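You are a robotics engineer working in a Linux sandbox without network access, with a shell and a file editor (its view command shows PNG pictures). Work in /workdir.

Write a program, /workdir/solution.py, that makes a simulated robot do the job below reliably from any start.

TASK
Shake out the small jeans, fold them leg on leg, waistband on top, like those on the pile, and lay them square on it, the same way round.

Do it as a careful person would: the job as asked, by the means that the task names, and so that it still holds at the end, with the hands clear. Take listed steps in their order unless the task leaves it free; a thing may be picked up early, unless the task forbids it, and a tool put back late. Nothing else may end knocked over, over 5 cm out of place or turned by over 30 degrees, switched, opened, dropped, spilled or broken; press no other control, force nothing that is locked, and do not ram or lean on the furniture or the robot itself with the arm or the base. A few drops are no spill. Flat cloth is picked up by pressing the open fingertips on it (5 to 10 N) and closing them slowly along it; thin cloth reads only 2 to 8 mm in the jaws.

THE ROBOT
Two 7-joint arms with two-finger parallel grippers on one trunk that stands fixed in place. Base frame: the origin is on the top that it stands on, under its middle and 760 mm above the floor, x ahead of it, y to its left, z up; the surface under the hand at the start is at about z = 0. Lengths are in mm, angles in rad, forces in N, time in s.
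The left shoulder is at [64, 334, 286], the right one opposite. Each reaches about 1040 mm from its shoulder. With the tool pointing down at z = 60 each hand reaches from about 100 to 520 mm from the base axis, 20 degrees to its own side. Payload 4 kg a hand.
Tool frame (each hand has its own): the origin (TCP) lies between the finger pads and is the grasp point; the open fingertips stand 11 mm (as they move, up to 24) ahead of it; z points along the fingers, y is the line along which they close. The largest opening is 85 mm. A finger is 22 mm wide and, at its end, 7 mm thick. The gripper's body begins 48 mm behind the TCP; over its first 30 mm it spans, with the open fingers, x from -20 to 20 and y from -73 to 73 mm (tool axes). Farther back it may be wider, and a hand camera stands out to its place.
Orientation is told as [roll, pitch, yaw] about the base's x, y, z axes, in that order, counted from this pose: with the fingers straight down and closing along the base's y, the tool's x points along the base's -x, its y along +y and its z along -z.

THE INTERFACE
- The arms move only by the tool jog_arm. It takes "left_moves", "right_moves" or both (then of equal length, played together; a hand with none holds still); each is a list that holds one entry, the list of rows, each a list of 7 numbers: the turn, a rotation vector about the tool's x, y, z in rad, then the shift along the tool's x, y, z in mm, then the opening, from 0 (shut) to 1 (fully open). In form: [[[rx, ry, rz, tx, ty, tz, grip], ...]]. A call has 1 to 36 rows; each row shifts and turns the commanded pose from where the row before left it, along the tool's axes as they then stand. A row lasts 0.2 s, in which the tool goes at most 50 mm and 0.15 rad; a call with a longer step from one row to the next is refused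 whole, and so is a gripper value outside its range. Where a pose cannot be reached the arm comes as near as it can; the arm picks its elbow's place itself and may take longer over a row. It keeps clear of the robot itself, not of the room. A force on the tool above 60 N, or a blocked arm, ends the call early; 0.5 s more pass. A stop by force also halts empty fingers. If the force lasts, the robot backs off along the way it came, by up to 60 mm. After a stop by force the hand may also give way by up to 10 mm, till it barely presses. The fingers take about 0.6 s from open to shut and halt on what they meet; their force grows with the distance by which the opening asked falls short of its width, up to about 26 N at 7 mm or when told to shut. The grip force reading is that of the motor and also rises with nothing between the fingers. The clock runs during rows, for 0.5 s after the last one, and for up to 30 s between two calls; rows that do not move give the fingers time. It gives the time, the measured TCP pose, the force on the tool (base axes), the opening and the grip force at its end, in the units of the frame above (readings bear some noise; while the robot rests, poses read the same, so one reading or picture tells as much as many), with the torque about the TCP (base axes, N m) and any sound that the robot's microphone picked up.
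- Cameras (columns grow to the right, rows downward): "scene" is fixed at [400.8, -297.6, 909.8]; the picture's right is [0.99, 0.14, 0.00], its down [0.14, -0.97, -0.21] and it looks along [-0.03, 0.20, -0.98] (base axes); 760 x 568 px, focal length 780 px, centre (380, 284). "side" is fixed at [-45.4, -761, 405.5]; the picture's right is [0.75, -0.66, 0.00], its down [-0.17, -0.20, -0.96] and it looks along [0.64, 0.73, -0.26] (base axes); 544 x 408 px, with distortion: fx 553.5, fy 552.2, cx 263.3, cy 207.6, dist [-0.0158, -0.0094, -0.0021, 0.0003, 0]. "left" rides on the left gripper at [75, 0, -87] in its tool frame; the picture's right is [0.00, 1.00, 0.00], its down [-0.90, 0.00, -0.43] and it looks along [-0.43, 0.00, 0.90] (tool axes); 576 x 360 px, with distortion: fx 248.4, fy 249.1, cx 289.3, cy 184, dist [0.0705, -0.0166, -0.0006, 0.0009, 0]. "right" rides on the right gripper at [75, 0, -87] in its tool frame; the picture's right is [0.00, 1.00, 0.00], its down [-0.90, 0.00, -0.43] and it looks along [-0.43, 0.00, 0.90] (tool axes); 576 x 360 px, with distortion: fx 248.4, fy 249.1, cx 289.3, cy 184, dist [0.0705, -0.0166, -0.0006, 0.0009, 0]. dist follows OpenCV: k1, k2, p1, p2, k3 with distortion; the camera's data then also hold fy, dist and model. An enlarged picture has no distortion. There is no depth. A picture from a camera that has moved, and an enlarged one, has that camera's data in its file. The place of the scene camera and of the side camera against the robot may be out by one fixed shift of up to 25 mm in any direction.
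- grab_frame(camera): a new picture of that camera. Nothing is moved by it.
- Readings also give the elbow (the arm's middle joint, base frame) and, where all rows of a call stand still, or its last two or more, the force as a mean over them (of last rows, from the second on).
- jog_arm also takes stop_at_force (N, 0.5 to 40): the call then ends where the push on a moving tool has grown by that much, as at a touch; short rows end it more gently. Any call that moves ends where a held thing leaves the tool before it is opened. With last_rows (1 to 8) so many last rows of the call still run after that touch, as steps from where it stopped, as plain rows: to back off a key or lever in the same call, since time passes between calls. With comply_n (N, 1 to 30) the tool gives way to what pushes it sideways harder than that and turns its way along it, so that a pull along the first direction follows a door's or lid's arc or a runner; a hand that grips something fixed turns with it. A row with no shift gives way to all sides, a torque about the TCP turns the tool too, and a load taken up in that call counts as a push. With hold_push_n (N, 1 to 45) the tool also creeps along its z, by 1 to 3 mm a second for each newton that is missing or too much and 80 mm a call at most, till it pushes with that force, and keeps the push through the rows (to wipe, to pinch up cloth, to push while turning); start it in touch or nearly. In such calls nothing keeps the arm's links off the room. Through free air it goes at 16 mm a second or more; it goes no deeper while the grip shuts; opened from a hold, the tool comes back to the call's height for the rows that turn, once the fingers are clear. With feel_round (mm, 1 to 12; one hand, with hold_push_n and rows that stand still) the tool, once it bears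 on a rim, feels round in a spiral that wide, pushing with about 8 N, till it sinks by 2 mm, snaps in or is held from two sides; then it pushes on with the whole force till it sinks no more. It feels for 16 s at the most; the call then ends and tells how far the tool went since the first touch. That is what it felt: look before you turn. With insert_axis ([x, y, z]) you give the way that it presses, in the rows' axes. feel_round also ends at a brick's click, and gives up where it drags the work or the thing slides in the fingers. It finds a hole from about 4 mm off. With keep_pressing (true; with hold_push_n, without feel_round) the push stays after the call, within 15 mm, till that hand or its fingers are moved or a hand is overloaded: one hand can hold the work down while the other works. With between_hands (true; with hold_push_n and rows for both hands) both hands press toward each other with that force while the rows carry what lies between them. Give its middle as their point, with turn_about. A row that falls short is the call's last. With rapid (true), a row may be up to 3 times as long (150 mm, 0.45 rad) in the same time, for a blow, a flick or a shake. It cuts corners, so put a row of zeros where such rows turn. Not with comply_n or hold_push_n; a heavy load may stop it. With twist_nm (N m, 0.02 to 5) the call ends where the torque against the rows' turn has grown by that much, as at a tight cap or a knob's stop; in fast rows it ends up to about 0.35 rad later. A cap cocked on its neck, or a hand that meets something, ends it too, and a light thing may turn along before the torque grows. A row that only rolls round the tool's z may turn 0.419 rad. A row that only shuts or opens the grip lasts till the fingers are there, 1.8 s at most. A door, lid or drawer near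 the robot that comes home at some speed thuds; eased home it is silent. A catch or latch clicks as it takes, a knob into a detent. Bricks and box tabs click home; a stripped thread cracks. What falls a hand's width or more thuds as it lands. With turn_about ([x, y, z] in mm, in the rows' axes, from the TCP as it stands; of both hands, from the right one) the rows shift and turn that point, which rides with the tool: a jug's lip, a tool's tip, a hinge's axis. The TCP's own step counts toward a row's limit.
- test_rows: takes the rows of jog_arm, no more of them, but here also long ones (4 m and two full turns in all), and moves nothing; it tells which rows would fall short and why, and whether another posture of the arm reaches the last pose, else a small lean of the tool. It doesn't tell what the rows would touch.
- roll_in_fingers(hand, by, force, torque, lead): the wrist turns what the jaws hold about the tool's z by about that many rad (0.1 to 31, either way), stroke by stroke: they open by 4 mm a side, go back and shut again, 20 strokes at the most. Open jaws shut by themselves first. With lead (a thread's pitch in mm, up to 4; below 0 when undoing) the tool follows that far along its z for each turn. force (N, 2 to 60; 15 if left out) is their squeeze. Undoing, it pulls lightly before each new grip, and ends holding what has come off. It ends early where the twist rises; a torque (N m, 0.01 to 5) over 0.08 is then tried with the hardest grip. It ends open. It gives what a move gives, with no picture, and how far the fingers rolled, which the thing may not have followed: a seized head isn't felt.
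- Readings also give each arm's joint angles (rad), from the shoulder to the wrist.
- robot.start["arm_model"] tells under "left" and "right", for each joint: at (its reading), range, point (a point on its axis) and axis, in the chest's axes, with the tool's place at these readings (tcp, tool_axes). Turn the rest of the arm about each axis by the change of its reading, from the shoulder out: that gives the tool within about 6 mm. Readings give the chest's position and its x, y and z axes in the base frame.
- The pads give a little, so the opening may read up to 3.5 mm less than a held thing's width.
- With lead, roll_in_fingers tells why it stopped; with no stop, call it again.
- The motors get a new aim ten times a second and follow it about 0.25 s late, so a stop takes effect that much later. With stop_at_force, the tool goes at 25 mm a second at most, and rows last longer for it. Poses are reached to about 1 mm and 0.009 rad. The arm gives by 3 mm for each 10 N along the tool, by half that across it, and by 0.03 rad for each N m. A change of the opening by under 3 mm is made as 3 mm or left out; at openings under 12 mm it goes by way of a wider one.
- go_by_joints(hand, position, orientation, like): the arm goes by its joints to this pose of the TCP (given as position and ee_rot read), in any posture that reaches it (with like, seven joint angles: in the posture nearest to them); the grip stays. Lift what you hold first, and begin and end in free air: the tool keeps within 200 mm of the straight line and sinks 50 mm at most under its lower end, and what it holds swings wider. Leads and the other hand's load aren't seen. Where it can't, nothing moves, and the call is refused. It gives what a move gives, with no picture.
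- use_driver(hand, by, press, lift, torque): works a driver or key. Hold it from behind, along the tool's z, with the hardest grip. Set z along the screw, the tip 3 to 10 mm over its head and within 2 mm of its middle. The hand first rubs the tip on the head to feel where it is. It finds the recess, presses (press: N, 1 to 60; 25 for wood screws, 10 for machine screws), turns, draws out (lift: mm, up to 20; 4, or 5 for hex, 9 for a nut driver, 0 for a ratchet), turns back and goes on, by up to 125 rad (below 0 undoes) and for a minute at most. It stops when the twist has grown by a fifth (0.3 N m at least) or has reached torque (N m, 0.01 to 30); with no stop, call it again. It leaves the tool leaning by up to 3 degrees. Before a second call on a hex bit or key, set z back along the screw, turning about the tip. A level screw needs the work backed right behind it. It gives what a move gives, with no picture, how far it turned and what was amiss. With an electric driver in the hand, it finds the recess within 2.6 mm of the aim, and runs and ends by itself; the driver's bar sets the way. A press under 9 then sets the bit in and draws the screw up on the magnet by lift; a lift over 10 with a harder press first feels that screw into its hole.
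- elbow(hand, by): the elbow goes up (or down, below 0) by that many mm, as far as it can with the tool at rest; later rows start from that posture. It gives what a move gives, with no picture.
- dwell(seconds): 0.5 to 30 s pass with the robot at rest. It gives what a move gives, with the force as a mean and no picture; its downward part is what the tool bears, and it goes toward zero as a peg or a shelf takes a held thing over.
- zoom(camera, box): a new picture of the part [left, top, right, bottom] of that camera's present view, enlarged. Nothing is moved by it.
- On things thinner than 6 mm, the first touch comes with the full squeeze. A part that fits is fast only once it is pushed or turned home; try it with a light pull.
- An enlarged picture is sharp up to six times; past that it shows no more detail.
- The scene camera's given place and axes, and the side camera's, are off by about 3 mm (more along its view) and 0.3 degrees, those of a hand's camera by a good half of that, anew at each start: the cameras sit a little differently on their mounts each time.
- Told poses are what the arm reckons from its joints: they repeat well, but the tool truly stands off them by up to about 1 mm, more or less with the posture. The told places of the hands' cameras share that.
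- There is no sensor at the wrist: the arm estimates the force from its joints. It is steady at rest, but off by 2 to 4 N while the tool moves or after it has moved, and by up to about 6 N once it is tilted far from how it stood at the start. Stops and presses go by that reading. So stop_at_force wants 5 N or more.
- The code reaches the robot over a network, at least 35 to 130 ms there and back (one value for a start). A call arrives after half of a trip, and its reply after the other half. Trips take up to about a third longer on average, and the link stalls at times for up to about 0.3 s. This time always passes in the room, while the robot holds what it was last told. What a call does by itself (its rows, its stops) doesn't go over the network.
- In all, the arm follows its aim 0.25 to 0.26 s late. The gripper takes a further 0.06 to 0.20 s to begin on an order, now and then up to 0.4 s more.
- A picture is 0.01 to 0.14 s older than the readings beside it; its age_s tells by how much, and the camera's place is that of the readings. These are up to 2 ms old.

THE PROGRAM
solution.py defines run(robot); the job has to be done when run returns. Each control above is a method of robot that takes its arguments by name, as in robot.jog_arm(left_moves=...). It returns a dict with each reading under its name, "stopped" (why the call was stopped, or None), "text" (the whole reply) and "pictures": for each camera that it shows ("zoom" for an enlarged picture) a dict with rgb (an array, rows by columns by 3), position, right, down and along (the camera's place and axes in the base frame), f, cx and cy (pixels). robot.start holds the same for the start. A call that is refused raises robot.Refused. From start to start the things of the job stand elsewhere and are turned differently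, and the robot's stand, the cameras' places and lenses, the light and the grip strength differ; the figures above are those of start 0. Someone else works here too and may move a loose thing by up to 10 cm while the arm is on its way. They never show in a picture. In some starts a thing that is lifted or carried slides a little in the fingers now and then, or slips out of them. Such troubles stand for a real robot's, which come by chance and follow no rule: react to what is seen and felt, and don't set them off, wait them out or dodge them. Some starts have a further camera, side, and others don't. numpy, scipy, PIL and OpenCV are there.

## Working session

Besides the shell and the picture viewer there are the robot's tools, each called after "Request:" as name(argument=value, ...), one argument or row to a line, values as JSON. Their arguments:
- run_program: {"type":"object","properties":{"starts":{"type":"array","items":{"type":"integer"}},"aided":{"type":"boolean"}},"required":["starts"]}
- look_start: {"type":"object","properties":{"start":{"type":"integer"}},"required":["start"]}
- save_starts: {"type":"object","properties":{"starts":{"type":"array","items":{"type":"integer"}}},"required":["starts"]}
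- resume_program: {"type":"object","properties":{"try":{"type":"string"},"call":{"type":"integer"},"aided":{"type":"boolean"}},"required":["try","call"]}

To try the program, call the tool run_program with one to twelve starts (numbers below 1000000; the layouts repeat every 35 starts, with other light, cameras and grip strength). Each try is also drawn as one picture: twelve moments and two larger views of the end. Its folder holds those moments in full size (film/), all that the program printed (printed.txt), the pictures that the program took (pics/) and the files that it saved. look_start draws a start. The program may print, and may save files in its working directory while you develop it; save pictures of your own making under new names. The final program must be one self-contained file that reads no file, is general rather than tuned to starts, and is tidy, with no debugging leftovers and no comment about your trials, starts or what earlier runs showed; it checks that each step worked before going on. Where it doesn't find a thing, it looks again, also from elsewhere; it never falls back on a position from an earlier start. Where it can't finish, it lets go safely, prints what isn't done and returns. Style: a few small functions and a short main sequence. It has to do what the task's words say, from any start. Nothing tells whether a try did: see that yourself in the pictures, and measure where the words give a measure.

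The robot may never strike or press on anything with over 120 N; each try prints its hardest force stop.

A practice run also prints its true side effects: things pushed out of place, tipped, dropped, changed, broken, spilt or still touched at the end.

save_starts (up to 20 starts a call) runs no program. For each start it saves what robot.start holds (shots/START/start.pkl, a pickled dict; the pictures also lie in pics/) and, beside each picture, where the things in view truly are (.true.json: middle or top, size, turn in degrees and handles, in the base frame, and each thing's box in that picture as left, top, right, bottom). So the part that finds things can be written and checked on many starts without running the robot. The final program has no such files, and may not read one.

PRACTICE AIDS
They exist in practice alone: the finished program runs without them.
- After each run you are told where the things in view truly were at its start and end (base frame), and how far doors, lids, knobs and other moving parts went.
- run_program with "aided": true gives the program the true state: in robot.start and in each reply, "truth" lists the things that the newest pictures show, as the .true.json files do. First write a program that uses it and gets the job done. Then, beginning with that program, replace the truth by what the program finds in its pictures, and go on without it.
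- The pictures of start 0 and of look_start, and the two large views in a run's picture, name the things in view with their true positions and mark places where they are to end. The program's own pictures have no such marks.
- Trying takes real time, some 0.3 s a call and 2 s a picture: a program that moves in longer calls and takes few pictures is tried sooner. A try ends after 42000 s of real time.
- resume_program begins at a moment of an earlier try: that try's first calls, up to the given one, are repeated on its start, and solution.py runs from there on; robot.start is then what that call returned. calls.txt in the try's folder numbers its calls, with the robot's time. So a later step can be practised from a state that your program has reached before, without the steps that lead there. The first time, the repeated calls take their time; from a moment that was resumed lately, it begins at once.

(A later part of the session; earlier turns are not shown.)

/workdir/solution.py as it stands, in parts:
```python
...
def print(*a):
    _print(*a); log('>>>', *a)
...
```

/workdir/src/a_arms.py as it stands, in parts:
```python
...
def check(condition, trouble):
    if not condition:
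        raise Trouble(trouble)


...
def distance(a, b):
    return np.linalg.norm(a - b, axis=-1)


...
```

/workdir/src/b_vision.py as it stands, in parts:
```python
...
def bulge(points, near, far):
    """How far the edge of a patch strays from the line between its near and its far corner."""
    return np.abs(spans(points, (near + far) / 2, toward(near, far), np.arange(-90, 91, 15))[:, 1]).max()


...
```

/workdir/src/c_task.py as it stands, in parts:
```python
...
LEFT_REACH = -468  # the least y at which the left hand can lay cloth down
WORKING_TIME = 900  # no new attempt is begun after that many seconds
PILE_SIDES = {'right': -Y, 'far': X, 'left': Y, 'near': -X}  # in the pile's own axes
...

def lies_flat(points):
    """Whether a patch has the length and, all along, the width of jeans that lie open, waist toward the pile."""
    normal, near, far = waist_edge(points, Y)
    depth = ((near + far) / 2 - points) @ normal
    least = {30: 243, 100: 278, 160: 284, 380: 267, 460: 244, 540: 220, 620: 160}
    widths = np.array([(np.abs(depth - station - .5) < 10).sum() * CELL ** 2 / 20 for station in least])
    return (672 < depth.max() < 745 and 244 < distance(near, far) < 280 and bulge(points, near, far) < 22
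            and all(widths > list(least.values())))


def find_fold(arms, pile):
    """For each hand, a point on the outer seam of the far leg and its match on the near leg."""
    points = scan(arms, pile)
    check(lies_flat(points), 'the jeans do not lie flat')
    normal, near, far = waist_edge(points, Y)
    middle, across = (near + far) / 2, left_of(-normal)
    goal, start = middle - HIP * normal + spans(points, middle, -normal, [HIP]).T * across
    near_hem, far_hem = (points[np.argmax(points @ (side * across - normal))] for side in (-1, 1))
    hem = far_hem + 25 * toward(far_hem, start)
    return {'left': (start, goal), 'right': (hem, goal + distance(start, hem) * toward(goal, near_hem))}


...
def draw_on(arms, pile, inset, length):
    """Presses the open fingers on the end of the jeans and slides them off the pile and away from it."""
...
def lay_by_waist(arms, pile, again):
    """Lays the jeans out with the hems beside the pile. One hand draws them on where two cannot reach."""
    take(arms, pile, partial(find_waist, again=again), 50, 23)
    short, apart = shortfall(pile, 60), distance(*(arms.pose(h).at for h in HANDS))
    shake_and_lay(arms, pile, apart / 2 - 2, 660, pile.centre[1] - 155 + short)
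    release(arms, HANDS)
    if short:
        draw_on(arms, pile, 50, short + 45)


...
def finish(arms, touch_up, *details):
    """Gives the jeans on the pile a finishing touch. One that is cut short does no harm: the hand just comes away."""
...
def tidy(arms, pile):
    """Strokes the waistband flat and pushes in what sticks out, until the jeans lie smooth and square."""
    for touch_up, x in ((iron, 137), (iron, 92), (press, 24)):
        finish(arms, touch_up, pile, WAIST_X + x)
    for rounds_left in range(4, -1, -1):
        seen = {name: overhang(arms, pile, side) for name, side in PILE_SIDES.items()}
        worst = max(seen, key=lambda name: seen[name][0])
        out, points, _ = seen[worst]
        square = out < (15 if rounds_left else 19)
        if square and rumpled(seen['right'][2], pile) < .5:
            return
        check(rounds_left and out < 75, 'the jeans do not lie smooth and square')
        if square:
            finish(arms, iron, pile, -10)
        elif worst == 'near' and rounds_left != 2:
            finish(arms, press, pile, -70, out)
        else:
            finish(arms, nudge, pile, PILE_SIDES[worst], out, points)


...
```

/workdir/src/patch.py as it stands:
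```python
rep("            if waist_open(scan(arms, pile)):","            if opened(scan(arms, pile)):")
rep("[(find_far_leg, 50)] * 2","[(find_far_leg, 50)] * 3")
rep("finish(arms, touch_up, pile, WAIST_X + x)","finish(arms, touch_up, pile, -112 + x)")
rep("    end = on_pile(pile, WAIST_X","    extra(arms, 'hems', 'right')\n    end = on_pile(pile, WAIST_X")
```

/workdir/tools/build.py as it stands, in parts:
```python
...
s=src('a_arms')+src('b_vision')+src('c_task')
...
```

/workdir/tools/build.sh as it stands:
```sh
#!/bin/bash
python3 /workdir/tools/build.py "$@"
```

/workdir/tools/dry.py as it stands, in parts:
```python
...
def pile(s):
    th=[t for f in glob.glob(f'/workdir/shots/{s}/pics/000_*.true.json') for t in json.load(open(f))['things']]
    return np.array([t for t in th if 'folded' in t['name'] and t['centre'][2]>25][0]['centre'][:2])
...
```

View /workdir/viz/a.png

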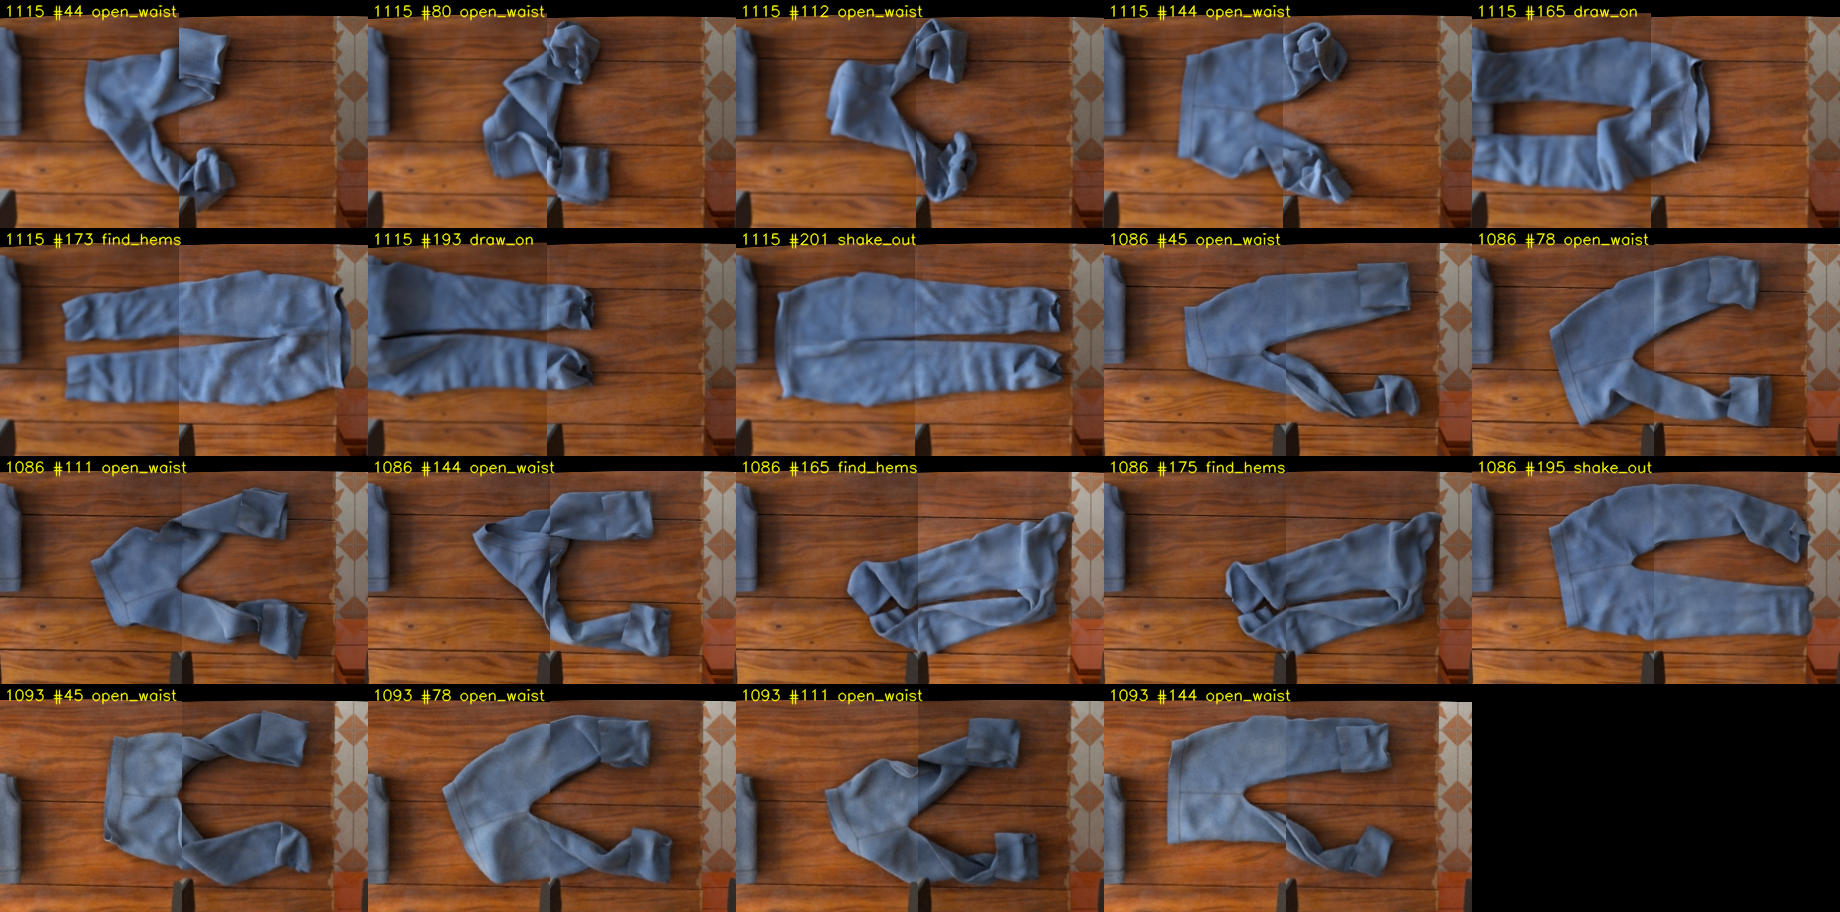

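```bash
cd /workdir; for r in 020_start1115 020_start1086 020_start1093; do echo == $r; grep -E "opened|>>>" keep/$r/log.txt | cut -c1-120; grep -A1 "pic left open_waist.scan" keep/$r/log.txt | grep " T " | sed -E "s/.*'own_corners'/own/" ; done
```

```text
== 020_start1115
   opened [np.True_]
>>> Trailing again: the waistband does not lie open
   opened [np.True_,np.False_]
>>> Trailing again: the waistband does not lie open
   opened [np.True_,np.False_,np.False_]
>>> Trailing again: the waistband does not lie open
   opened [np.True_,np.False_,np.False_,np.True_]
>>> time up
own: [[218,-509,11],[601,-384,22],[530,-149,14],[359,-225,1]],'lies_open': 0.43,'neck': [398,-145,9]}
own: [[581,-376,2],[316,-419,29],[324,-238,34],[380,-226,7]],'lies_open': 0.37,'neck': [267,-235,7]}
own: [[289,-442,13],[576,-381,22],[434,-241,2],[400,-168,1]],'lies_open': 0.35,'neck': [496,-207,2]}
own: [[577,-428,23],[264,-426,12],[289,-110,7],[539,-136,11]],'lies_open': 0.56,'neck': [419,-119,7]}
== 020_start1086
   opened [np.False_]
>>> Trailing again: the waistband does not lie open
   opened [np.False_,np.True_]
>>> Trailing again: the waistband does not lie open
   opened [np.False_,np.True_,np.False_]
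>>> Trailing again: the waistband does not lie open
   opened [np.False_,np.True_,np.False_,np.True_]
>>> Shaking again: the jeans do not lie flat
>>> time up
own: [[219,-403,19],[584,-262,25],[484,174,13],[368,105,1]],'lies_open': 0.61,'neck': [359,166,19]}
own: [[600,-223,18],[307,-273,7],[186,100,6],[427,179,13]],'lies_open': 0.63,'neck': [308,152,8]}
own: [[313,-288,15],[511,-216,21],[419,148,10],[264,5,8]],'lies_open': 0.53,'neck': [297,101,3]}
own: [[576,-213,16],[220,-260,14],[477,-129,25],[506,84,38]],'lies_open': 0.45,'neck': [489,-34,26]}
== 020_start1093
   opened [np.True_]
>>> Trailing again: the waistband does not lie open
   opened [np.True_,np.True_]
>>> Trailing again: the waistband does not lie open
   opened [np.True_,np.True_,np.False_]
>>> Trailing again: the waistband does not lie open
   opened [np.True_,np.True_,np.False_,np.True_]
>>> time up
own: [[214,-351,14],[608,-235,25],[548,141,16],[295,161,24]],'lies_open': 0.59,'neck': [418,160,2]}
own: [[581,-158,17],[324,-241,15],[204,112,1],[419,237,9]],'lies_open': 0.66,'neck': [304,197,6]}
own: [[302,-229,5],[490,-154,33],[415,204,14],[278,63,1]],'lies_open': 0.52,'neck': [290,166,8]}
own: [[566,-162,10],[234,-200,42],[284,263,3],[535,254,16]],'lies_open': 0.63,'neck': [412,265,6]}
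```

```bash
cd /workdir; python3 - <<'E'
p='src/c_task.py'; s=open(p).read()
def rep(a,b):
    global s
    assert s.count(a)==1,(a,s.count(a)); s=s.replace(a,b)
rep('''def lies_flat(points):
    """Whether a patch has the length and, all along, the width of jeans that lie open, waist toward the pile."""''',
'''def lies_flat(points, slack=0):
    """Whether a patch has the length and, all along, the width of jeans that lie open, waist toward the pile."""''')
rep("380: 267, 460: 244, 540: 220, 620: 160}","380: 263, 460: 240, 540: 216, 620: 160}")
rep('''    return (672 < depth.max() < 745 and 244 < distance(near, far) < 280 and bulge(points, near, far) < 22
            and all(widths > list(least.values())))''',
'''    margins = [depth.max() - 672, 745 - depth.max(), distance(near, far) - 244, 280 - distance(near, far),
               22 - bulge(points, near, far), *(widths - list(least.values()))]
    return min(margins) > -slack''')
rep("check(lies_flat(points), 'the jeans do not lie flat')","check(lies_flat(points, 10), 'the jeans do not lie flat')")
rep("draw_on(arms, pile, 50, short + 45)","draw_on(arms, pile, 50, short + 35)")
rep("finish(arms, press, pile, -70, out)","finish(arms, press, pile, -70, min(2 * out, 70))")
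open(p,'w').write(s)
E
cat tools/build.py; cat tools/dry.py | head -80
```

```text
import sys
src=lambda n:open('/workdir/src/'+n+'.py').read()
s=src('a_arms')+src('b_vision')+src('c_task')
if sys.argv[1:]!=['final']:
    def rep(a,b):
        global s
        assert s.count(a)==1,(a,s.count(a)); s=s.replace(a,b)
    rep("    return (672 < depth.max()","    log('   flat', depth.max(), distance(near, far), widths, np.degrees(heading(normal)))\n    return (672 < depth.max()")
    rep("    check(np.ptp(edges) < 212","    log('   strip', np.ptp(edges), distance(waist, hem))\n    check(np.ptp(edges) < 212")
    rep("    return out.max(), points[","    log('   overhang', side, out.max())\n    return out.max(), points[")
    exec(open('/workdir/src/patch.py').read())
    s+=src('d_dev')+src('e_vary')
open('/workdir/solution.py','w').write(s); print(s.count('\n'),'lines')
import os,sys,glob,json,time,copy,re; sys.path.insert(0,'/workdir/tools')
from lib import *; from mock import Mock
n=int(sys.argv[1]); verbose=len(sys.argv)>2
G={'__name__':'sol'}; exec(open('/workdir/solution.py').read(),G)
def pile(s):
    th=[t for f in glob.glob(f'/workdir/shots/{s}/pics/000_*.true.json') for t in json.load(open(f))['things']]
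    return np.array([t for t in th if 'folded' in t['name'] and t['centre'][2]>25][0]['centre'][:2])
C=pile(n); PILE=G['Pile'](C,G['unit'](np.radians(-47. if n==6 else 0.)),np.array([132,100.]))
def shape(poly):
    ch=np.zeros(G['SHAPE'],np.uint8); G['paint'](ch,np.array(poly,float),1); return G['PLACES'][ch>0]
def seen(*a,**k):
    w=G['where'](); x=G['lane'](PILE); h=105 if C[1]>300 else 75
    half=[(0,0),(133,0),(163,100),(175,160),(178,230),(h+58,710),(h-58,710),(0,235)]
    full=half+[(-u,s) for u,s in half[::-1]]
    if 'loose' in w: return shape([C+(190,-470)+np.array(p) for p in[(-120,-100),(0,-230),(60,-220),(110,0),(60,130),(-100,110)]])
    if 'hems' in w and 'find_hems' in w: return shape([(x+u,C[1]-150-710+s) for u,s in[(0,0),(133,0),(178,220),(163,710),(47,710),(0,235),(-47,710),(-163,710),(-178,220),(-133,0)]])
    if 'strip' in w: return shape([(x-u,C[1]-145-s) for u,s in half])
    return shape([(x+u,C[1]-145-s) for u,s in full])
class M(Mock):
    def grab_frame(s,camera): return {'pictures':{camera:None}}
m=M(n); m.r['stopped']=None; back={}
def LOG(s):
    st=re.search(r' s(\d+) l:',s)
    if verbose and ' pic ' not in s or s.startswith('>>>') or (st and int(st[1])>12) or 'sway' in s or ('crowd' in s and float(s.split()[-1])>10): print(re.sub(r' (F|E%s)\[[^]]*\]|np.float64|array'%('' if len(sys.argv)>3 else '|q'),'',re.sub(r'(\.\d\d)\d+',r'\1',s))[:230])
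G['LOG']=LOG; G['variant']=lambda name:int(os.environ.get('V',n)); G['_print']=lambda *a:None; G['WORKING_TIME']=int(os.environ.get('T',50))
G['left_behind']=lambda *a:False; G['rumpled']=lambda *a:.3; G['denim_in']=lambda p,z,pile=None:G['patches']() if z>50 else [seen()]; G['pile_in']=lambda p:PILE; G['stitching']=lambda *a:0
G['patches']=lambda *a:[shape([C+p for p in[(-130,-100),(130,-100),(130,100),(-130,100)]])]
def tail(arms,pile):
    spot=np.array([480,arms.pose('right').at[1]+300]); arms.look(left=spot); return {'left':(spot+[-50,-30],np.array([0,-1.]))}
G['find_tail']=tail
print('====',n,C); t0=time.time(); G['run'](m); print([b[:4] for b in m.bad[:8]],round(m.t),round(time.time()-t0))

for h in('left','right'):
    T=np.array([[t[0],*t[2:]] for t in m.trace if t[1]==h]); k=T[:,1].argmin(); w=np.hypot(np.maximum(T[:,1]-(C[0]-380),0),np.maximum(T[:,2]-(C[1]-912),0))
    print('   elbow',h,'wall gap',T[k,1]-(C[0]-640),'at',T[k,0],*(('wardrobe',w.min().round(),'at',T[w.argmin(),0]) if h=='right' else ()))
```

```bash
cd /workdir; cp src/patch.py tools/old/patch20.py; cp src/e_vary.py tools/old/e_vary20.py; echo "" > src/patch.py
cat > src/e_vary.py <<'E'

BATCH, REAL_CAP = 'b21', 1e9
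def vary(v): return {}
E
sed -i 's/rep("    return (672 < depth.max()",.*/rep("    return min(margins) > -slack","    log(\x27   flat\x27, np.array(margins))\\n    return min(margins) > -slack")/' tools/build.py
tools/build.sh; nproc; for n in 14 15 17 18 20 21 22 23; do (python3 tools/dry.py $n > /tmp/dry_$n.txt 2>&1 &) ; done; sleep 100; for n in 14 15 17 18 20 21 22 23; do grep -v sway /tmp/dry_$n.txt | cut -c1-150 | head -12; done
```

```text
1172 lines
2
==== 14 [475. 414.]
>>> Done: the jeans lie folded on the pile.
[] 231 32
   elbow left wall gap 191.0 at 36.0
   elbow right wall gap 134.0 at 36.0 wardrobe 41.0 at 68.0
==== 15 [275. 414.]
>>> Done: the jeans lie folded on the pile.
[(210.9, 'left', 7, 5)] 231 34
   elbow left wall gap 391.0 at 36.0
   elbow right wall gap 334.0 at 36.0 wardrobe 191.0 at 31.0
==== 17 [325. 464.]
>>> Done: the jeans lie folded on the pile.
[] 231 35
   elbow left wall gap 341.0 at 36.0
   elbow right wall gap 278.0 at 59.0 wardrobe 123.0 at 31.0
==== 18 [425. 464.]
>>> Done: the jeans lie folded on the pile.
[] 231 34
   elbow left wall gap 241.0 at 36.0
   elbow right wall gap 179.0 at 59.0 wardrobe 105.0 at 110.0
==== 20 [325. 364.]
>>> Done: the jeans lie folded on the pile.
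[] 231 34
   elbow left wall gap 341.0 at 36.0
   elbow right wall gap 286.0 at 36.0 wardrobe 209.0 at 68.0
==== 21 [275. 314.]
>>> Done: the jeans lie folded on the pile.
[(217.9, 'left', 6, 13), (217.9, 'left', 7, 24)] 238 35
   elbow left wall gap 391.0 at 36.0
   elbow right wall gap 322.0 at 57.0 wardrobe 275.0 at 138.0
==== 22 [275. 364.]
>>> Done: the jeans lie folded on the pile.
[(210.9, 'left', 5, 4), (210.9, 'left', 6, 14), (210.9, 'left', 7, 25)] 231 35
   elbow left wall gap 391.0 at 36.0
   elbow right wall gap 336.0 at 36.0 wardrobe 243.0 at 31.0
==== 23 [225. 164.]
>>> Done: the jeans lie folded on the pile.
[] 252 36
   elbow left wall gap 389.0 at 132.0
   elbow right wall gap 377.0 at 50.0 wardrobe 358.0 at 102.0
```

```bash
cd /workdir; sed -i 's/^WORKING_TIME = 900/WORKING_TIME = 750/' src/c_task.py; tools/build.sh final; python3 - <<'E'
import ast,builtins,symtable
s=open('/workdir/solution.py').read(); G={'__name__':'x'}; exec(s,G)
used=set()
def walk(t):
    for y in t.get_symbols():
        if y.is_global() and y.is_referenced():
            used.add(y.get_name())
            if y.get_name() not in G and not hasattr(builtins,y.get_name()): print('UNDEFINED',y.get_name(),t.get_name())
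    for c in t.get_children(): walk(c)
walk(symtable.symtable(s,'s','exec'))
print('unused',[k for k in G if k not in used and not k.startswith('__')]); print(max(map(len,s.splitlines())))
E
grep -n "log(\|open(" solution.py | head; cp solution.py tools/old/final21.py
```

```text
1093 lines
UNDEFINED h top
UNDEFINED x top
UNDEFINED y top
unused ['run']
126
450:    light = np.log(sample(picture, picture['rgb'][..., 2].astype(np.float32), places, PILE_TOP - 8) + 5).mean(1)
503:def waist_open(points):
527:    light = np.log(sample(picture, blue, places, PILE_TOP + 48) + 5)
698:    check(waist_open(points), 'the waistband does not lie open')
855:            if waist_open(scan(arms, pile)):
```

Request:
run_program(
  starts=[224,225,226,227,228,229,230,231,232,233],
)

```text
start 224: the program ran to its end; ended at 625 s after 279 calls; force stops 0; side effects: pressed on wardrobe with the arm or base; picture: runs/021_start224/film.png
truly, at the start (base frame, mm): small blue jeans middle [650.0, -41.0, 27.0], its own corners (two of the hem, then the upper outer ends) [[646.0, -197.0, 19.0], [709.0, -102.0, 24.0], [730.0, 24.0, 10.0], [651.0, -63.0, 6.0]], the middle of its top edge [650.0, 0.0, 2.0], 26% lying open; folded small jeans middle [475.0, 414.0, 40.0], turned 91.0 degrees; folded small jeans middle [481.0, 418.0, 13.0], turned 89.0 degrees
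truly, at the end (base frame, mm): small blue jeans middle [469.0, 410.0, 70.0], its own corners (two of the hem, then the upper outer ends) [[548.0, 442.0, 78.0], [491.0, 447.0, 81.0], [381.0, 463.0, 97.0], [389.0, 484.0, 90.0]], the middle of its top edge [354.0, 376.0, 81.0], 21% lying open; folded small jeans middle [475.0, 414.0, 40.0], turned 91.0 degrees; folded small jeans middle [481.0, 418.0, 13.0], turned 89.0 degrees
This attempt failed: stopped in row 10 (right hand): the arm was blocked (upper arm on something outside); the commanded pose is now the measured one
Trailing again: the waistband does not lie open
Trailing again: the waistband does not lie open
Done: the jeans lie folded on the pile.

start 225: the program ran to its end; ended at 327 s after 145 calls; force stops 0; side effects: none; picture: runs/021_start225/film.png
truly, at the start (base frame, mm): small blue jeans middle [448.0, -47.0, 27.0], its own corners (two of the hem, then the upper outer ends) [[433.0, -202.0, 19.0], [502.0, -112.0, 24.0], [532.0, 12.0, 10.0], [447.0, -69.0, 6.0]], the middle of its top edge [451.0, -6.0, 2.0], 26% lying open; folded small jeans middle [275.0, 414.0, 40.0], turned 91.0 degrees; folded small jeans middle [281.0, 418.0, 13.0], turned 89.0 degrees
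truly, at the end (base frame, mm): small blue jeans middle [259.0, 408.0, 71.0], its own corners (two of the hem, then the upper outer ends) [[268.0, 401.0, 78.0], [284.0, 461.0, 66.0], [155.0, 466.0, 88.0], [175.0, 457.0, 108.0]], the middle of its top edge [148.0, 343.0, 101.0], 20% lying open; folded small jeans middle [275.0, 414.0, 40.0], turned 91.0 degrees; folded small jeans middle [281.0, 418.0, 13.0], turned 89.0 degrees
Done: the jeans lie folded on the pile.

start 226: the program ran to its end; ended at 339 s after 153 calls; force stops 0; side effects: none; picture: runs/021_start226/film.png
truly, at the start (base frame, mm): small blue jeans middle [479.0, -65.0, 27.0], its own corners (two of the hem, then the upper outer ends) [[483.0, -221.0, 19.0], [541.0, -123.0, 24.0], [555.0, 5.0, 10.0], [481.0, -87.0, 6.0]], the middle of its top edge [477.0, -23.0, 2.0], 26% lying open; folded small jeans middle [275.0, 414.0, 40.0], turned 91.0 degrees; folded small jeans middle [281.0, 418.0, 13.0], turned 89.0 degrees
truly, at the end (base frame, mm): small blue jeans middle [257.0, 416.0, 71.0], its own corners (two of the hem, then the upper outer ends) [[217.0, 389.0, 80.0], [277.0, 439.0, 83.0], [155.0, 464.0, 87.0], [165.0, 471.0, 115.0]], the middle of its top edge [140.0, 350.0, 100.0], 20% lying open; folded small jeans middle [275.0, 414.0, 40.0], turned 91.0 degrees; folded small jeans middle [281.0, 418.0, 13.0], turned 89.0 degrees
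Done: the jeans lie folded on the pile.

start 227: the program ran to its end; ended at 735 s after 355 calls; force stops 0; side effects: none; picture: runs/021_start227/film.png
truly, at the start (base frame, mm): small blue jeans middle [524.0, 30.0, 27.0], its own corners (two of the hem, then the upper outer ends) [[538.0, -125.0, 19.0], [589.0, -24.0, 24.0], [595.0, 104.0, 10.0], [527.0, 8.0, 6.0]], the middle of its top edge [518.0, 71.0, 2.0], 26% lying open; folded small jeans middle [325.0, 464.0, 40.0], turned 91.0 degrees; folded small jeans middle [331.0, 468.0, 13.0], turned 89.0 degrees
truly, at the end (base frame, mm): small blue jeans middle [318.0, 471.0, 70.0], its own corners (two of the hem, then the upper outer ends) [[384.0, 485.0, 75.0], [348.0, 510.0, 80.0], [228.0, 517.0, 105.0], [225.0, 526.0, 78.0]], the middle of its top edge [204.0, 419.0, 81.0], 21% lying open; folded small jeans middle [325.0, 464.0, 40.0], turned 91.0 degrees; folded small jeans middle [331.0, 468.0, 13.0], turned 89.0 degrees
This attempt failed: the jeans do not lie smooth and square
Done: the jeans lie folded on the pile.

start 228: the program ran to its end; ended at 334 s after 156 calls; force stops 0; side effects: none; picture: runs/021_start228/film.png
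truly, at the start (base frame, mm): small blue jeans middle [625.0, -13.0, 27.0], its own corners (two of the hem, then the upper outer ends) [[638.0, -169.0, 19.0], [690.0, -67.0, 24.0], [696.0, 61.0, 10.0], [628.0, -35.0, 6.0]], the middle of its top edge [620.0, 28.0, 2.0], 26% lying open; folded small jeans middle [425.0, 464.0, 40.0], turned 91.0 degrees; folded small jeans middle [431.0, 468.0, 13.0], turned 89.0 degrees
truly, at the end (base frame, mm): small blue jeans middle [418.0, 463.0, 70.0], its own corners (two of the hem, then the upper outer ends) [[456.0, 491.0, 78.0], [494.0, 507.0, 77.0], [320.0, 530.0, 93.0], [344.0, 514.0, 95.0]], the middle of its top edge [301.0, 402.0, 87.0], 20% lying open; folded small jeans middle [425.0, 464.0, 40.0], turned 91.0 degrees; folded small jeans middle [431.0, 468.0, 13.0], turned 89.0 degrees
Pinching again: the jeans slipped from a hand
Done: the jeans lie folded on the pile.

start 229: the program ran to its end; ended at 382 s after 192 calls; force stops 0; side effects: none; picture: runs/021_start229/film.png
truly, at the start (base frame, mm): small blue jeans middle [454.0, -36.0, 27.0], its own corners (two of the hem, then the upper outer ends) [[437.0, -191.0, 19.0], [508.0, -101.0, 24.0], [539.0, 23.0, 10.0], [453.0, -57.0, 6.0]], the middle of its top edge [458.0, 6.0, 2.0], 26% lying open; folded small jeans middle [275.0, 414.0, 40.0], turned 91.0 degrees; folded small jeans middle [282.0, 418.0, 13.0], turned 89.0 degrees
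truly, at the end (base frame, mm): small blue jeans middle [274.0, 411.0, 71.0], its own corners (two of the hem, then the upper outer ends) [[312.0, 458.0, 75.0], [323.0, 436.0, 71.0], [175.0, 439.0, 83.0], [232.0, 474.0, 123.0]], the middle of its top edge [190.0, 368.0, 111.0], 21% lying open; folded small jeans middle [275.0, 414.0, 40.0], turned 91.0 degrees; folded small jeans middle [282.0, 418.0, 13.0], turned 89.0 degrees
Done: the jeans lie folded on the pile.

start 230: the program ran to its end; ended at 419 s after 204 calls; force stops 0; side effects: none; picture: runs/021_start230/film.png
truly, at the start (base frame, mm): small blue jeans middle [533.0, -56.0, 27.0], its own corners (two of the hem, then the upper outer ends) [[560.0, -209.0, 19.0], [603.0, -104.0, 24.0], [598.0, 24.0, 10.0], [538.0, -77.0, 6.0]], the middle of its top edge [525.0, -15.0, 2.0], 26% lying open; folded small jeans middle [325.0, 364.0, 40.0], turned 91.0 degrees; folded small jeans middle [331.0, 368.0, 13.0], turned 89.0 degrees
truly, at the end (base frame, mm): small blue jeans middle [328.0, 368.0, 74.0], its own corners (two of the hem, then the upper outer ends) [[396.0, 401.0, 66.0], [330.0, 465.0, 66.0], [221.0, 425.0, 74.0], [248.0, 427.0, 105.0]], the middle of its top edge [208.0, 313.0, 94.0], 19% lying open; folded small jeans middle [325.0, 364.0, 40.0], turned 91.0 degrees; folded small jeans middle [331.0, 368.0, 13.0], turned 89.0 degrees
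Pinching again: the jeans slipped from a hand
Done: the jeans lie folded on the pile.

start 231: the program ran to its end; ended at 898 s after 380 calls; force stops 0; side effects: none; picture: runs/021_start231/film.png
truly, at the start (base frame, mm): small blue jeans middle [454.0, -111.0, 27.0], its own corners (two of the hem, then the upper outer ends) [[493.0, -262.0, 19.0], [527.0, -154.0, 24.0], [512.0, -26.0, 10.0], [460.0, -132.0, 6.0]], the middle of its top edge [442.0, -71.0, 2.0], 26% lying open; folded small jeans middle [275.0, 314.0, 40.0], turned 91.0 degrees; folded small jeans middle [282.0, 318.0, 13.0], turned 89.0 degrees
truly, at the end (base frame, mm): small blue jeans middle [374.0, -18.0, 18.0], its own corners (two of the hem, then the upper outer ends) [[462.0, -435.0, 16.0], [293.0, 24.0, 2.0], [414.0, 60.0, 2.0], [499.0, 59.0, 2.0]], the middle of its top edge [410.0, 138.0, 3.0], 51% lying open; folded small jeans middle [275.0, 314.0, 40.0], turned 91.0 degrees
Shaking again: the jeans do not lie flat
This attempt failed: the waistband does not lie open
Trailing again: the waistband does not lie open
This attempt failed: a hand did not get to its place
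Shaking again: the jeans do not lie flat
Shaking again: the jeans do not lie flat
This attempt failed: the jeans slipped from a hand
Not done: the jeans do not lie neatly folded on the pile.

start 232: the program ran to its end; ended at 360 s after 171 calls; force stops 0; side effects: none; picture: runs/021_start232/film.png
truly, at the start (base frame, mm): small blue jeans middle [453.0, -44.0, 27.0], its own corners (two of the hem, then the upper outer ends) [[468.0, -199.0, 19.0], [519.0, -97.0, 24.0], [523.0, 31.0, 10.0], [456.0, -66.0, 6.0]], the middle of its top edge [447.0, -3.0, 2.0], 26% lying open; folded small jeans middle [275.0, 364.0, 40.0], turned 91.0 degrees; folded small jeans middle [281.0, 368.0, 13.0], turned 89.0 degrees
truly, at the end (base frame, mm): small blue jeans middle [264.0, 363.0, 70.0], its own corners (two of the hem, then the upper outer ends) [[265.0, 374.0, 83.0], [293.0, 407.0, 66.0], [173.0, 417.0, 84.0], [197.0, 406.0, 101.0]], the middle of its top edge [165.0, 292.0, 96.0], 21% lying open; folded small jeans middle [275.0, 364.0, 40.0], turned 91.0 degrees; folded small jeans middle [281.0, 368.0, 13.0], turned 89.0 degrees
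Done: the jeans lie folded on the pile.

start 233: the program ran to its end; ended at 353 s after 163 calls; force stops 0; side effects: none; picture: runs/021_start233/film.png
truly, at the start (base frame, mm): small blue jeans middle [376.0, -286.0, 27.0], its own corners (two of the hem, then the upper outer ends) [[387.0, -441.0, 19.0], [440.0, -341.0, 24.0], [449.0, -213.0, 10.0], [378.0, -307.0, 6.0]], the middle of its top edge [372.0, -244.0, 2.0], 26% lying open; folded small jeans middle [225.0, 164.0, 40.0], turned 91.0 degrees; folded small jeans middle [232.0, 168.0, 13.0], turned 89.0 degrees
truly, at the end (base frame, mm): small blue jeans middle [240.0, 169.0, 73.0], its own corners (two of the hem, then the upper outer ends) [[280.0, 183.0, 79.0], [311.0, 180.0, 96.0], [109.0, 220.0, 67.0], [135.0, 214.0, 98.0]], the middle of its top edge [108.0, 96.0, 89.0], 20% lying open; folded small jeans middle [225.0, 164.0, 40.0], turned 91.0 degrees; folded small jeans middle [232.0, 168.0, 13.0], turned 89.0 degrees
Done: the jeans lie folded on the pile.
```

```bash
cd /workdir; cp -r runs/021_* keep/; ls keep/021_start224 keep/021_start224/film; cat tools/all.py; cat /tmp/m1.py; cat /tmp/m2.py
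```

```text
keep/021_start224:
calls.txt
film
film.png
pics
printed.txt
solution.py

keep/021_start224/film:
00_0s.png
01_26s.png
02_49s.png
03_86s.png
04_114s.png
05_147s.png
06_187s.png
07_235s.png
08_302s.png
09_400s.png
10_508s.png
11_625s.png
import sys,glob,os,re; sys.path.insert(0,'/workdir/tools')
from lib import *; from sheet import sheet
def pics(run):
    calls=[l.split() for l in open(f'/workdir/keep/{run}/calls.txt')]
    grabs=[c for c in calls if c[3]=='grab_frame']
    files=sorted(f for f in glob.glob(f'/workdir/keep/{run}/pics/*.png') if not os.path.basename(f).startswith('000'))
    return list(zip(grabs,files)),len(grabs),len(files)
if __name__=='__main__':
    run=sys.argv[1]; a,b=(int(x) for x in sys.argv[2:4]) if len(sys.argv)>2 else (0,999)
    P,n,m=pics(run); print(n,m)
    P=[(c,f) for c,f in P if a<=int(c[0])<=b]
    ims=[cv2.imread(f)[:300,90:490] for c,f in P]
    sheet(ims,'/workdir/viz/a.png',8,240,[f'#{c[0]} {float(c[1]):.0f}s {os.path.basename(f)[4]}' for c,f in P])
import sys; sys.path.insert(0,'/workdir/tools')
from all import *
G={'__name__':'s'}; exec(open('/workdir/keep/019_start210/solution.py').read(),G); globals().update({k:v for k,v in G.items() if not k.startswith('__') and k not in('run','sample')})
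PC={210:(325,164),211:(475,414),212:(425,464),213:(275,414),214:(275,364),215:(375,364),217:(425,164),218:(325,464),222:(425,64),223:(325,414)}
def L(f):
    c=load(f); return c
ims=[];labs=[]
if __name__=='__main__':
  for s in PC:
    P,_,_=pics(f'019_start{s}'); pile=None
    for i,(c,f) in enumerate(P):
        p=L(f); z=p['position'][2]
        if f.endswith('left.png') and 430<z<485 and abs(p['position'][1]-PC[s][1])<40:
            q=pile_in(p)
            if q and np.abs(q.centre-PC[s]).max()<30 and i+3<len(P) and not(490<L(P[i+1][1])['position'][2]<530): pile=q
        if i+3<len(P) and all(P[i+k][1].endswith('left.png') and int(P[i+k][0][0])==int(c[0])+2*k for k in range(4)) and int(c[0])>100:
            outs=[]
            for k,(n,side) in enumerate(PILE_SIDES.items()):
                pic=L(P[i+k][1]); way=side@pile_axes(pile)
                pts=min(denim_in([pic],PILE_TOP+25),key=lambda a:distance(a.mean(0),pile.centre))
                outs.append(round(float(((pts-pile.centre)@way-abs(side@pile.half)).max())))
            print(s,c[0],(pile.centre-PC[s]).round(),pile.half.round(),round(np.degrees(heading(pile.along)),1),dict(zip(PILE_SIDES,outs)),round(rumpled(L(P[i][1]),pile),2))
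            for k in (1,3):
                pic=L(P[i+k][1]); x,y=PC[s]
                o=ortho(pic,x-215,x+185,y-150,y+150,1,95)[...,::-1].copy()
                cv2.rectangle(o,(50,185-132),(250,185+132),(0,255,0),1); cv2.rectangle(o,(35,185-147),(265,185+147),(0,0,255),1)
                ims.append(o); labs.append(f'{s} #{c[0]}')
  sheet(ims,'/workdir/viz/a.png',8,240,labs)
import sys; sys.path.insert(0,'/tmp')
from m1 import *
def top(s,n,z=6,res=2):
    P,_,_=pics(f'019_start{s}'); i=[int(c[0]) for c,f in P].index(n); a,b=L(P[i][1]),L(P[i+1][1]); py=PC[s][1]
    oa,ob=(ortho(p,100,700,py-930,py+30,res,z) for p in(a,b))
    ys=np.arange(py+30,py-930,-res); mid=(a['position'][1]+b['position'][1])/2
    o=np.where((ys>mid)[None,:,None],oa,ob)[...,::-1].copy()
    cv2.line(o,(int((py+30+468)/res),0),(int((py+30+468)/res),12),(0,0,255),2)
    return o
def grabs(s):
    P,_,_=pics(f'019_start{s}'); return [int(c[0]) for (c,f),(d,g) in zip(P,P[1:]) if f.endswith('left.png') and g.endswith('right.png') and int(d[0])==int(c[0])+1]
if __name__=='__main__':
    S=[]
    for a in sys.argv[1:]:
        s,ns=a.split(':'); S+=[(int(s),int(n)) for n in ns.split(',')]
    sheet([top(s,n) for s,n in S],'/workdir/viz/a.png',4,480,[f'{s} #{n}' for s,n in S])
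```

```bash
cd /workdir; sed -i "s/019_start210\/solution/021_start224\/solution/; s/f'019_start{s}'/f'021_start{s}'/g" /tmp/m1.py /tmp/m2.py
sed -i "s/^PC=.*/PC={224:(475,414),225:(275,414),226:(275,414),227:(325,464),228:(425,464),229:(275,414),230:(325,364),231:(275,314),232:(275,364),233:(225,164)}/" /tmp/m1.py; python3 /tmp/m1.py; head -c 2500 keep/021_start224/calls.txt
```

```text
224 273 [ 1. -2.] [128.  98.] -0.0 {'right': 8, 'far': 10, 'left': 4, 'near': 8} 0.14
225 139 [3. 1.] [133.  99.] 0.7 {'right': 0, 'far': 2, 'left': 2, 'near': 7} 0.15
226 147 [2. 1.] [131.  99.] -0.0 {'right': -2, 'far': 2, 'left': 2, 'near': 8} 0.09
227 140 [0. 3.] [129.  97.] -0.0 {'right': 0, 'far': 4, 'left': 2, 'near': 10} 0.55
227 153 [0. 3.] [129.  97.] -0.0 {'right': 0, 'far': 4, 'left': 0, 'near': 12} 0.63
227 166 [0. 3.] [129.  97.] -0.0 {'right': 0, 'far': 4, 'left': 2, 'near': 12} 0.59
227 179 [0. 3.] [129.  97.] -0.0 {'right': 0, 'far': 4, 'left': 2, 'near': 12} 0.61
227 192 [0. 3.] [129.  97.] -0.0 {'right': 0, 'far': 4, 'left': 2, 'near': 12} 0.56
227 349 [0. 2.] [129.  96.] -0.0 {'right': -2, 'far': 6, 'left': 4, 'near': 10} 0.09
228 150 [2. 3.] [129.  99.] -0.0 {'right': -2, 'far': 6, 'left': 0, 'near': 6} 0.21
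229 138 [3. 2.] [132.  98.] 0.8 {'right': -1, 'far': 22, 'left': 2, 'near': 4} 0.22
229 150 [3. 2.] [132.  98.] 0.8 {'right': 1, 'far': 18, 'left': 1, 'near': 3} 0.26
229 162 [3. 2.] [132.  98.] 0.8 {'right': 1, 'far': 18, 'left': 1, 'near': 5} 0.25
229 174 [3. 2.] [132.  98.] 0.8 {'right': -1, 'far': 18, 'left': 2, 'near': 5} 0.26
229 186 [3. 2.] [132.  98.] 0.8 {'right': -1, 'far': 18, 'left': 2, 'near': 3} 0.23
230 150 [-1.  4.] [130.  98.] -0.0 {'right': -6, 'far': 4, 'left': 26, 'near': 4} 0.19
230 162 [-1.  4.] [130.  98.] -0.0 {'right': -8, 'far': 4, 'left': 20, 'near': 4} 0.2
230 174 [-1.  4.] [130.  98.] -0.0 {'right': -8, 'far': 4, 'left': 18, 'near': 2} 0.2
230 186 [-1.  4.] [130.  98.] -0.0 {'right': -8, 'far': 4, 'left': 18, 'near': 4} 0.19
230 198 [-1.  4.] [130.  98.] -0.0 {'right': -8, 'far': 4, 'left': 18, 'near': 2} 0.2
232 139 [0. 2.] [131.  98.] 0.0 {'right': -2, 'far': 2, 'left': 2, 'near': 16} 0.14
232 152 [0. 2.] [131.  98.] 0.0 {'right': -2, 'far': 0, 'left': 2, 'near': 16} 0.16
232 165 [0. 2.] [131.  98.] 0.0 {'right': -2, 'far': 2, 'left': 2, 'near': 14} 0.19
233 157 [-1.  2.] [131.  98.] -1.0 {'right': -7, 'far': 2, 'left': 8, 'near': -9} 0.18
1 7.4 s go_by_joints
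2 15.5 s go_by_joints
3 15.6 s grab_frame
4 17.2 s go_by_joints
5 17.3 s grab_frame
6 20.4 s go_by_joints
7 21.4 s go_by_joints
8 21.5 s grab_frame
9 21.6 s grab_frame
10 24.1 s go_by_joints
11 26.4 s go_by_joints
12 26.5 s grab_frame
13 26.5 s grab_frame
14 29.1 s go_by_joints
15 29.2 s grab_frame
16 30.8 s jog_arm
17 32.0 s jog_arm
18 33.4 s jog_arm
19 36.6 s jog_arm
20 37.5 s jog_arm
21 41.7 s jog_arm
22 42.9 s jog_arm
23 49.4 s jog_arm
24 49.5 s grab_frame
25 49.7 s grab_frame
26 51.1 s jog_arm
27 53.1 s jog_arm
28 54.5 s jog_arm
29 58.1 s jog_arm
30 59.0 s jog_arm
31 61.4 s jog_arm
32 65.5 s jog_arm
33 73.2 s jog_arm
34 77.2 s jog_arm
35 79.7 s jog_arm
36 80.8 s jog_arm
37 82.6 s jog_arm
38 85.8 s jog_arm
39 89.9 s elbow
40 93.2 s jog_arm
41 95.4 s jog_arm
42 96.6 s jog_arm
43 100.6 s go_by_joints
44 105.1 s go_by_joints
45 107.5 s go_by_joints
46 108.4 s go_by_joints
47 108.5 s grab_frame
48 108.6 s grab_frame
49 109.8 s go_by_joints
50 109.8 s grab_frame
51 111.3 s jog_arm
52 112.5 s jog_arm
53 113.9 s jog_arm
54 121.7 s jog_arm
55 125.6 s jog_arm
56 126.6 s jog_arm
57 129.8 s go_by_joints
58 130.6 s go_by_joints
59 133.0 s go_by_joints
60 133.8 s go_by_joints
61 133.9 s grab_frame
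62 134.1 s grab_frame
63 135.0 s go_by_joints
64 135.1 s grab_frame
65 137.3 s jog_arm
66 138.7 s jog_arm
67 140.0 s jog_arm
68 143.2 s jog_arm
69 147.3 s jog_arm
70 152.9 s jog_arm
71 153.9 s jog_arm
72 155.1 s jog_arm
73 159.5 s go_by_joints
74 162.7 s go_by_joints
75 165.1 s go_by_joints
76 166.0 s go_by_joints
77 166.1 s grab_frame
78 166.2 s grab_frame
79 167.9 s go_by_joints
80 168.8 s go_by_joints
81 168.9 s grab_frame
82 169.0 s grab_frame
83 173.1 s go_by_joints
84 173.2 s grab_frame
85 176.1 s jog_arm
86 177.4 s jog_arm
87 178.8 s jog_arm
88 186.4 s jog_arm
89 187.2 s jog_arm
90 190.6 s jog_arm
91 191.8 s jog_arm
92 198.5 s jog_arm
93 198.6 s grab_frame
94 198.7 s grab_frame
95 201.0 s jog_arm
96 202.2 s jog_arm
97 203.6 s jog_arm
98 206.8 s jog_arm
99 208.3 s jog_arm
100 210.9 s jog_arm
101 215.2 s jog_arm
102 223.0 s jog_arm
103 226.4 s jog_arm
104 228.3 s jog_arm
105 229.5 s jog_arm
106 231.3 s jog_arm
107 235.3 s jog_arm
108 238.0 s jog_arm
109 239.3 s elbow
110 240.6 s jog_arm
111 242.0 s jog_arm
112 245.8 s go_by_joints
113 253.4 s go_by_joints
114 253.5 s grab_frame
115 253.6 s grab_frame
116 253.7 s grab_frame
117 253.8 s grab_frame
118 255.4 s jog_arm
119 256.7 s jog_arm
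120 258.1 s jog_arm
121 261.6 s jog_arm
122 262.6 s jog_arm
12
```

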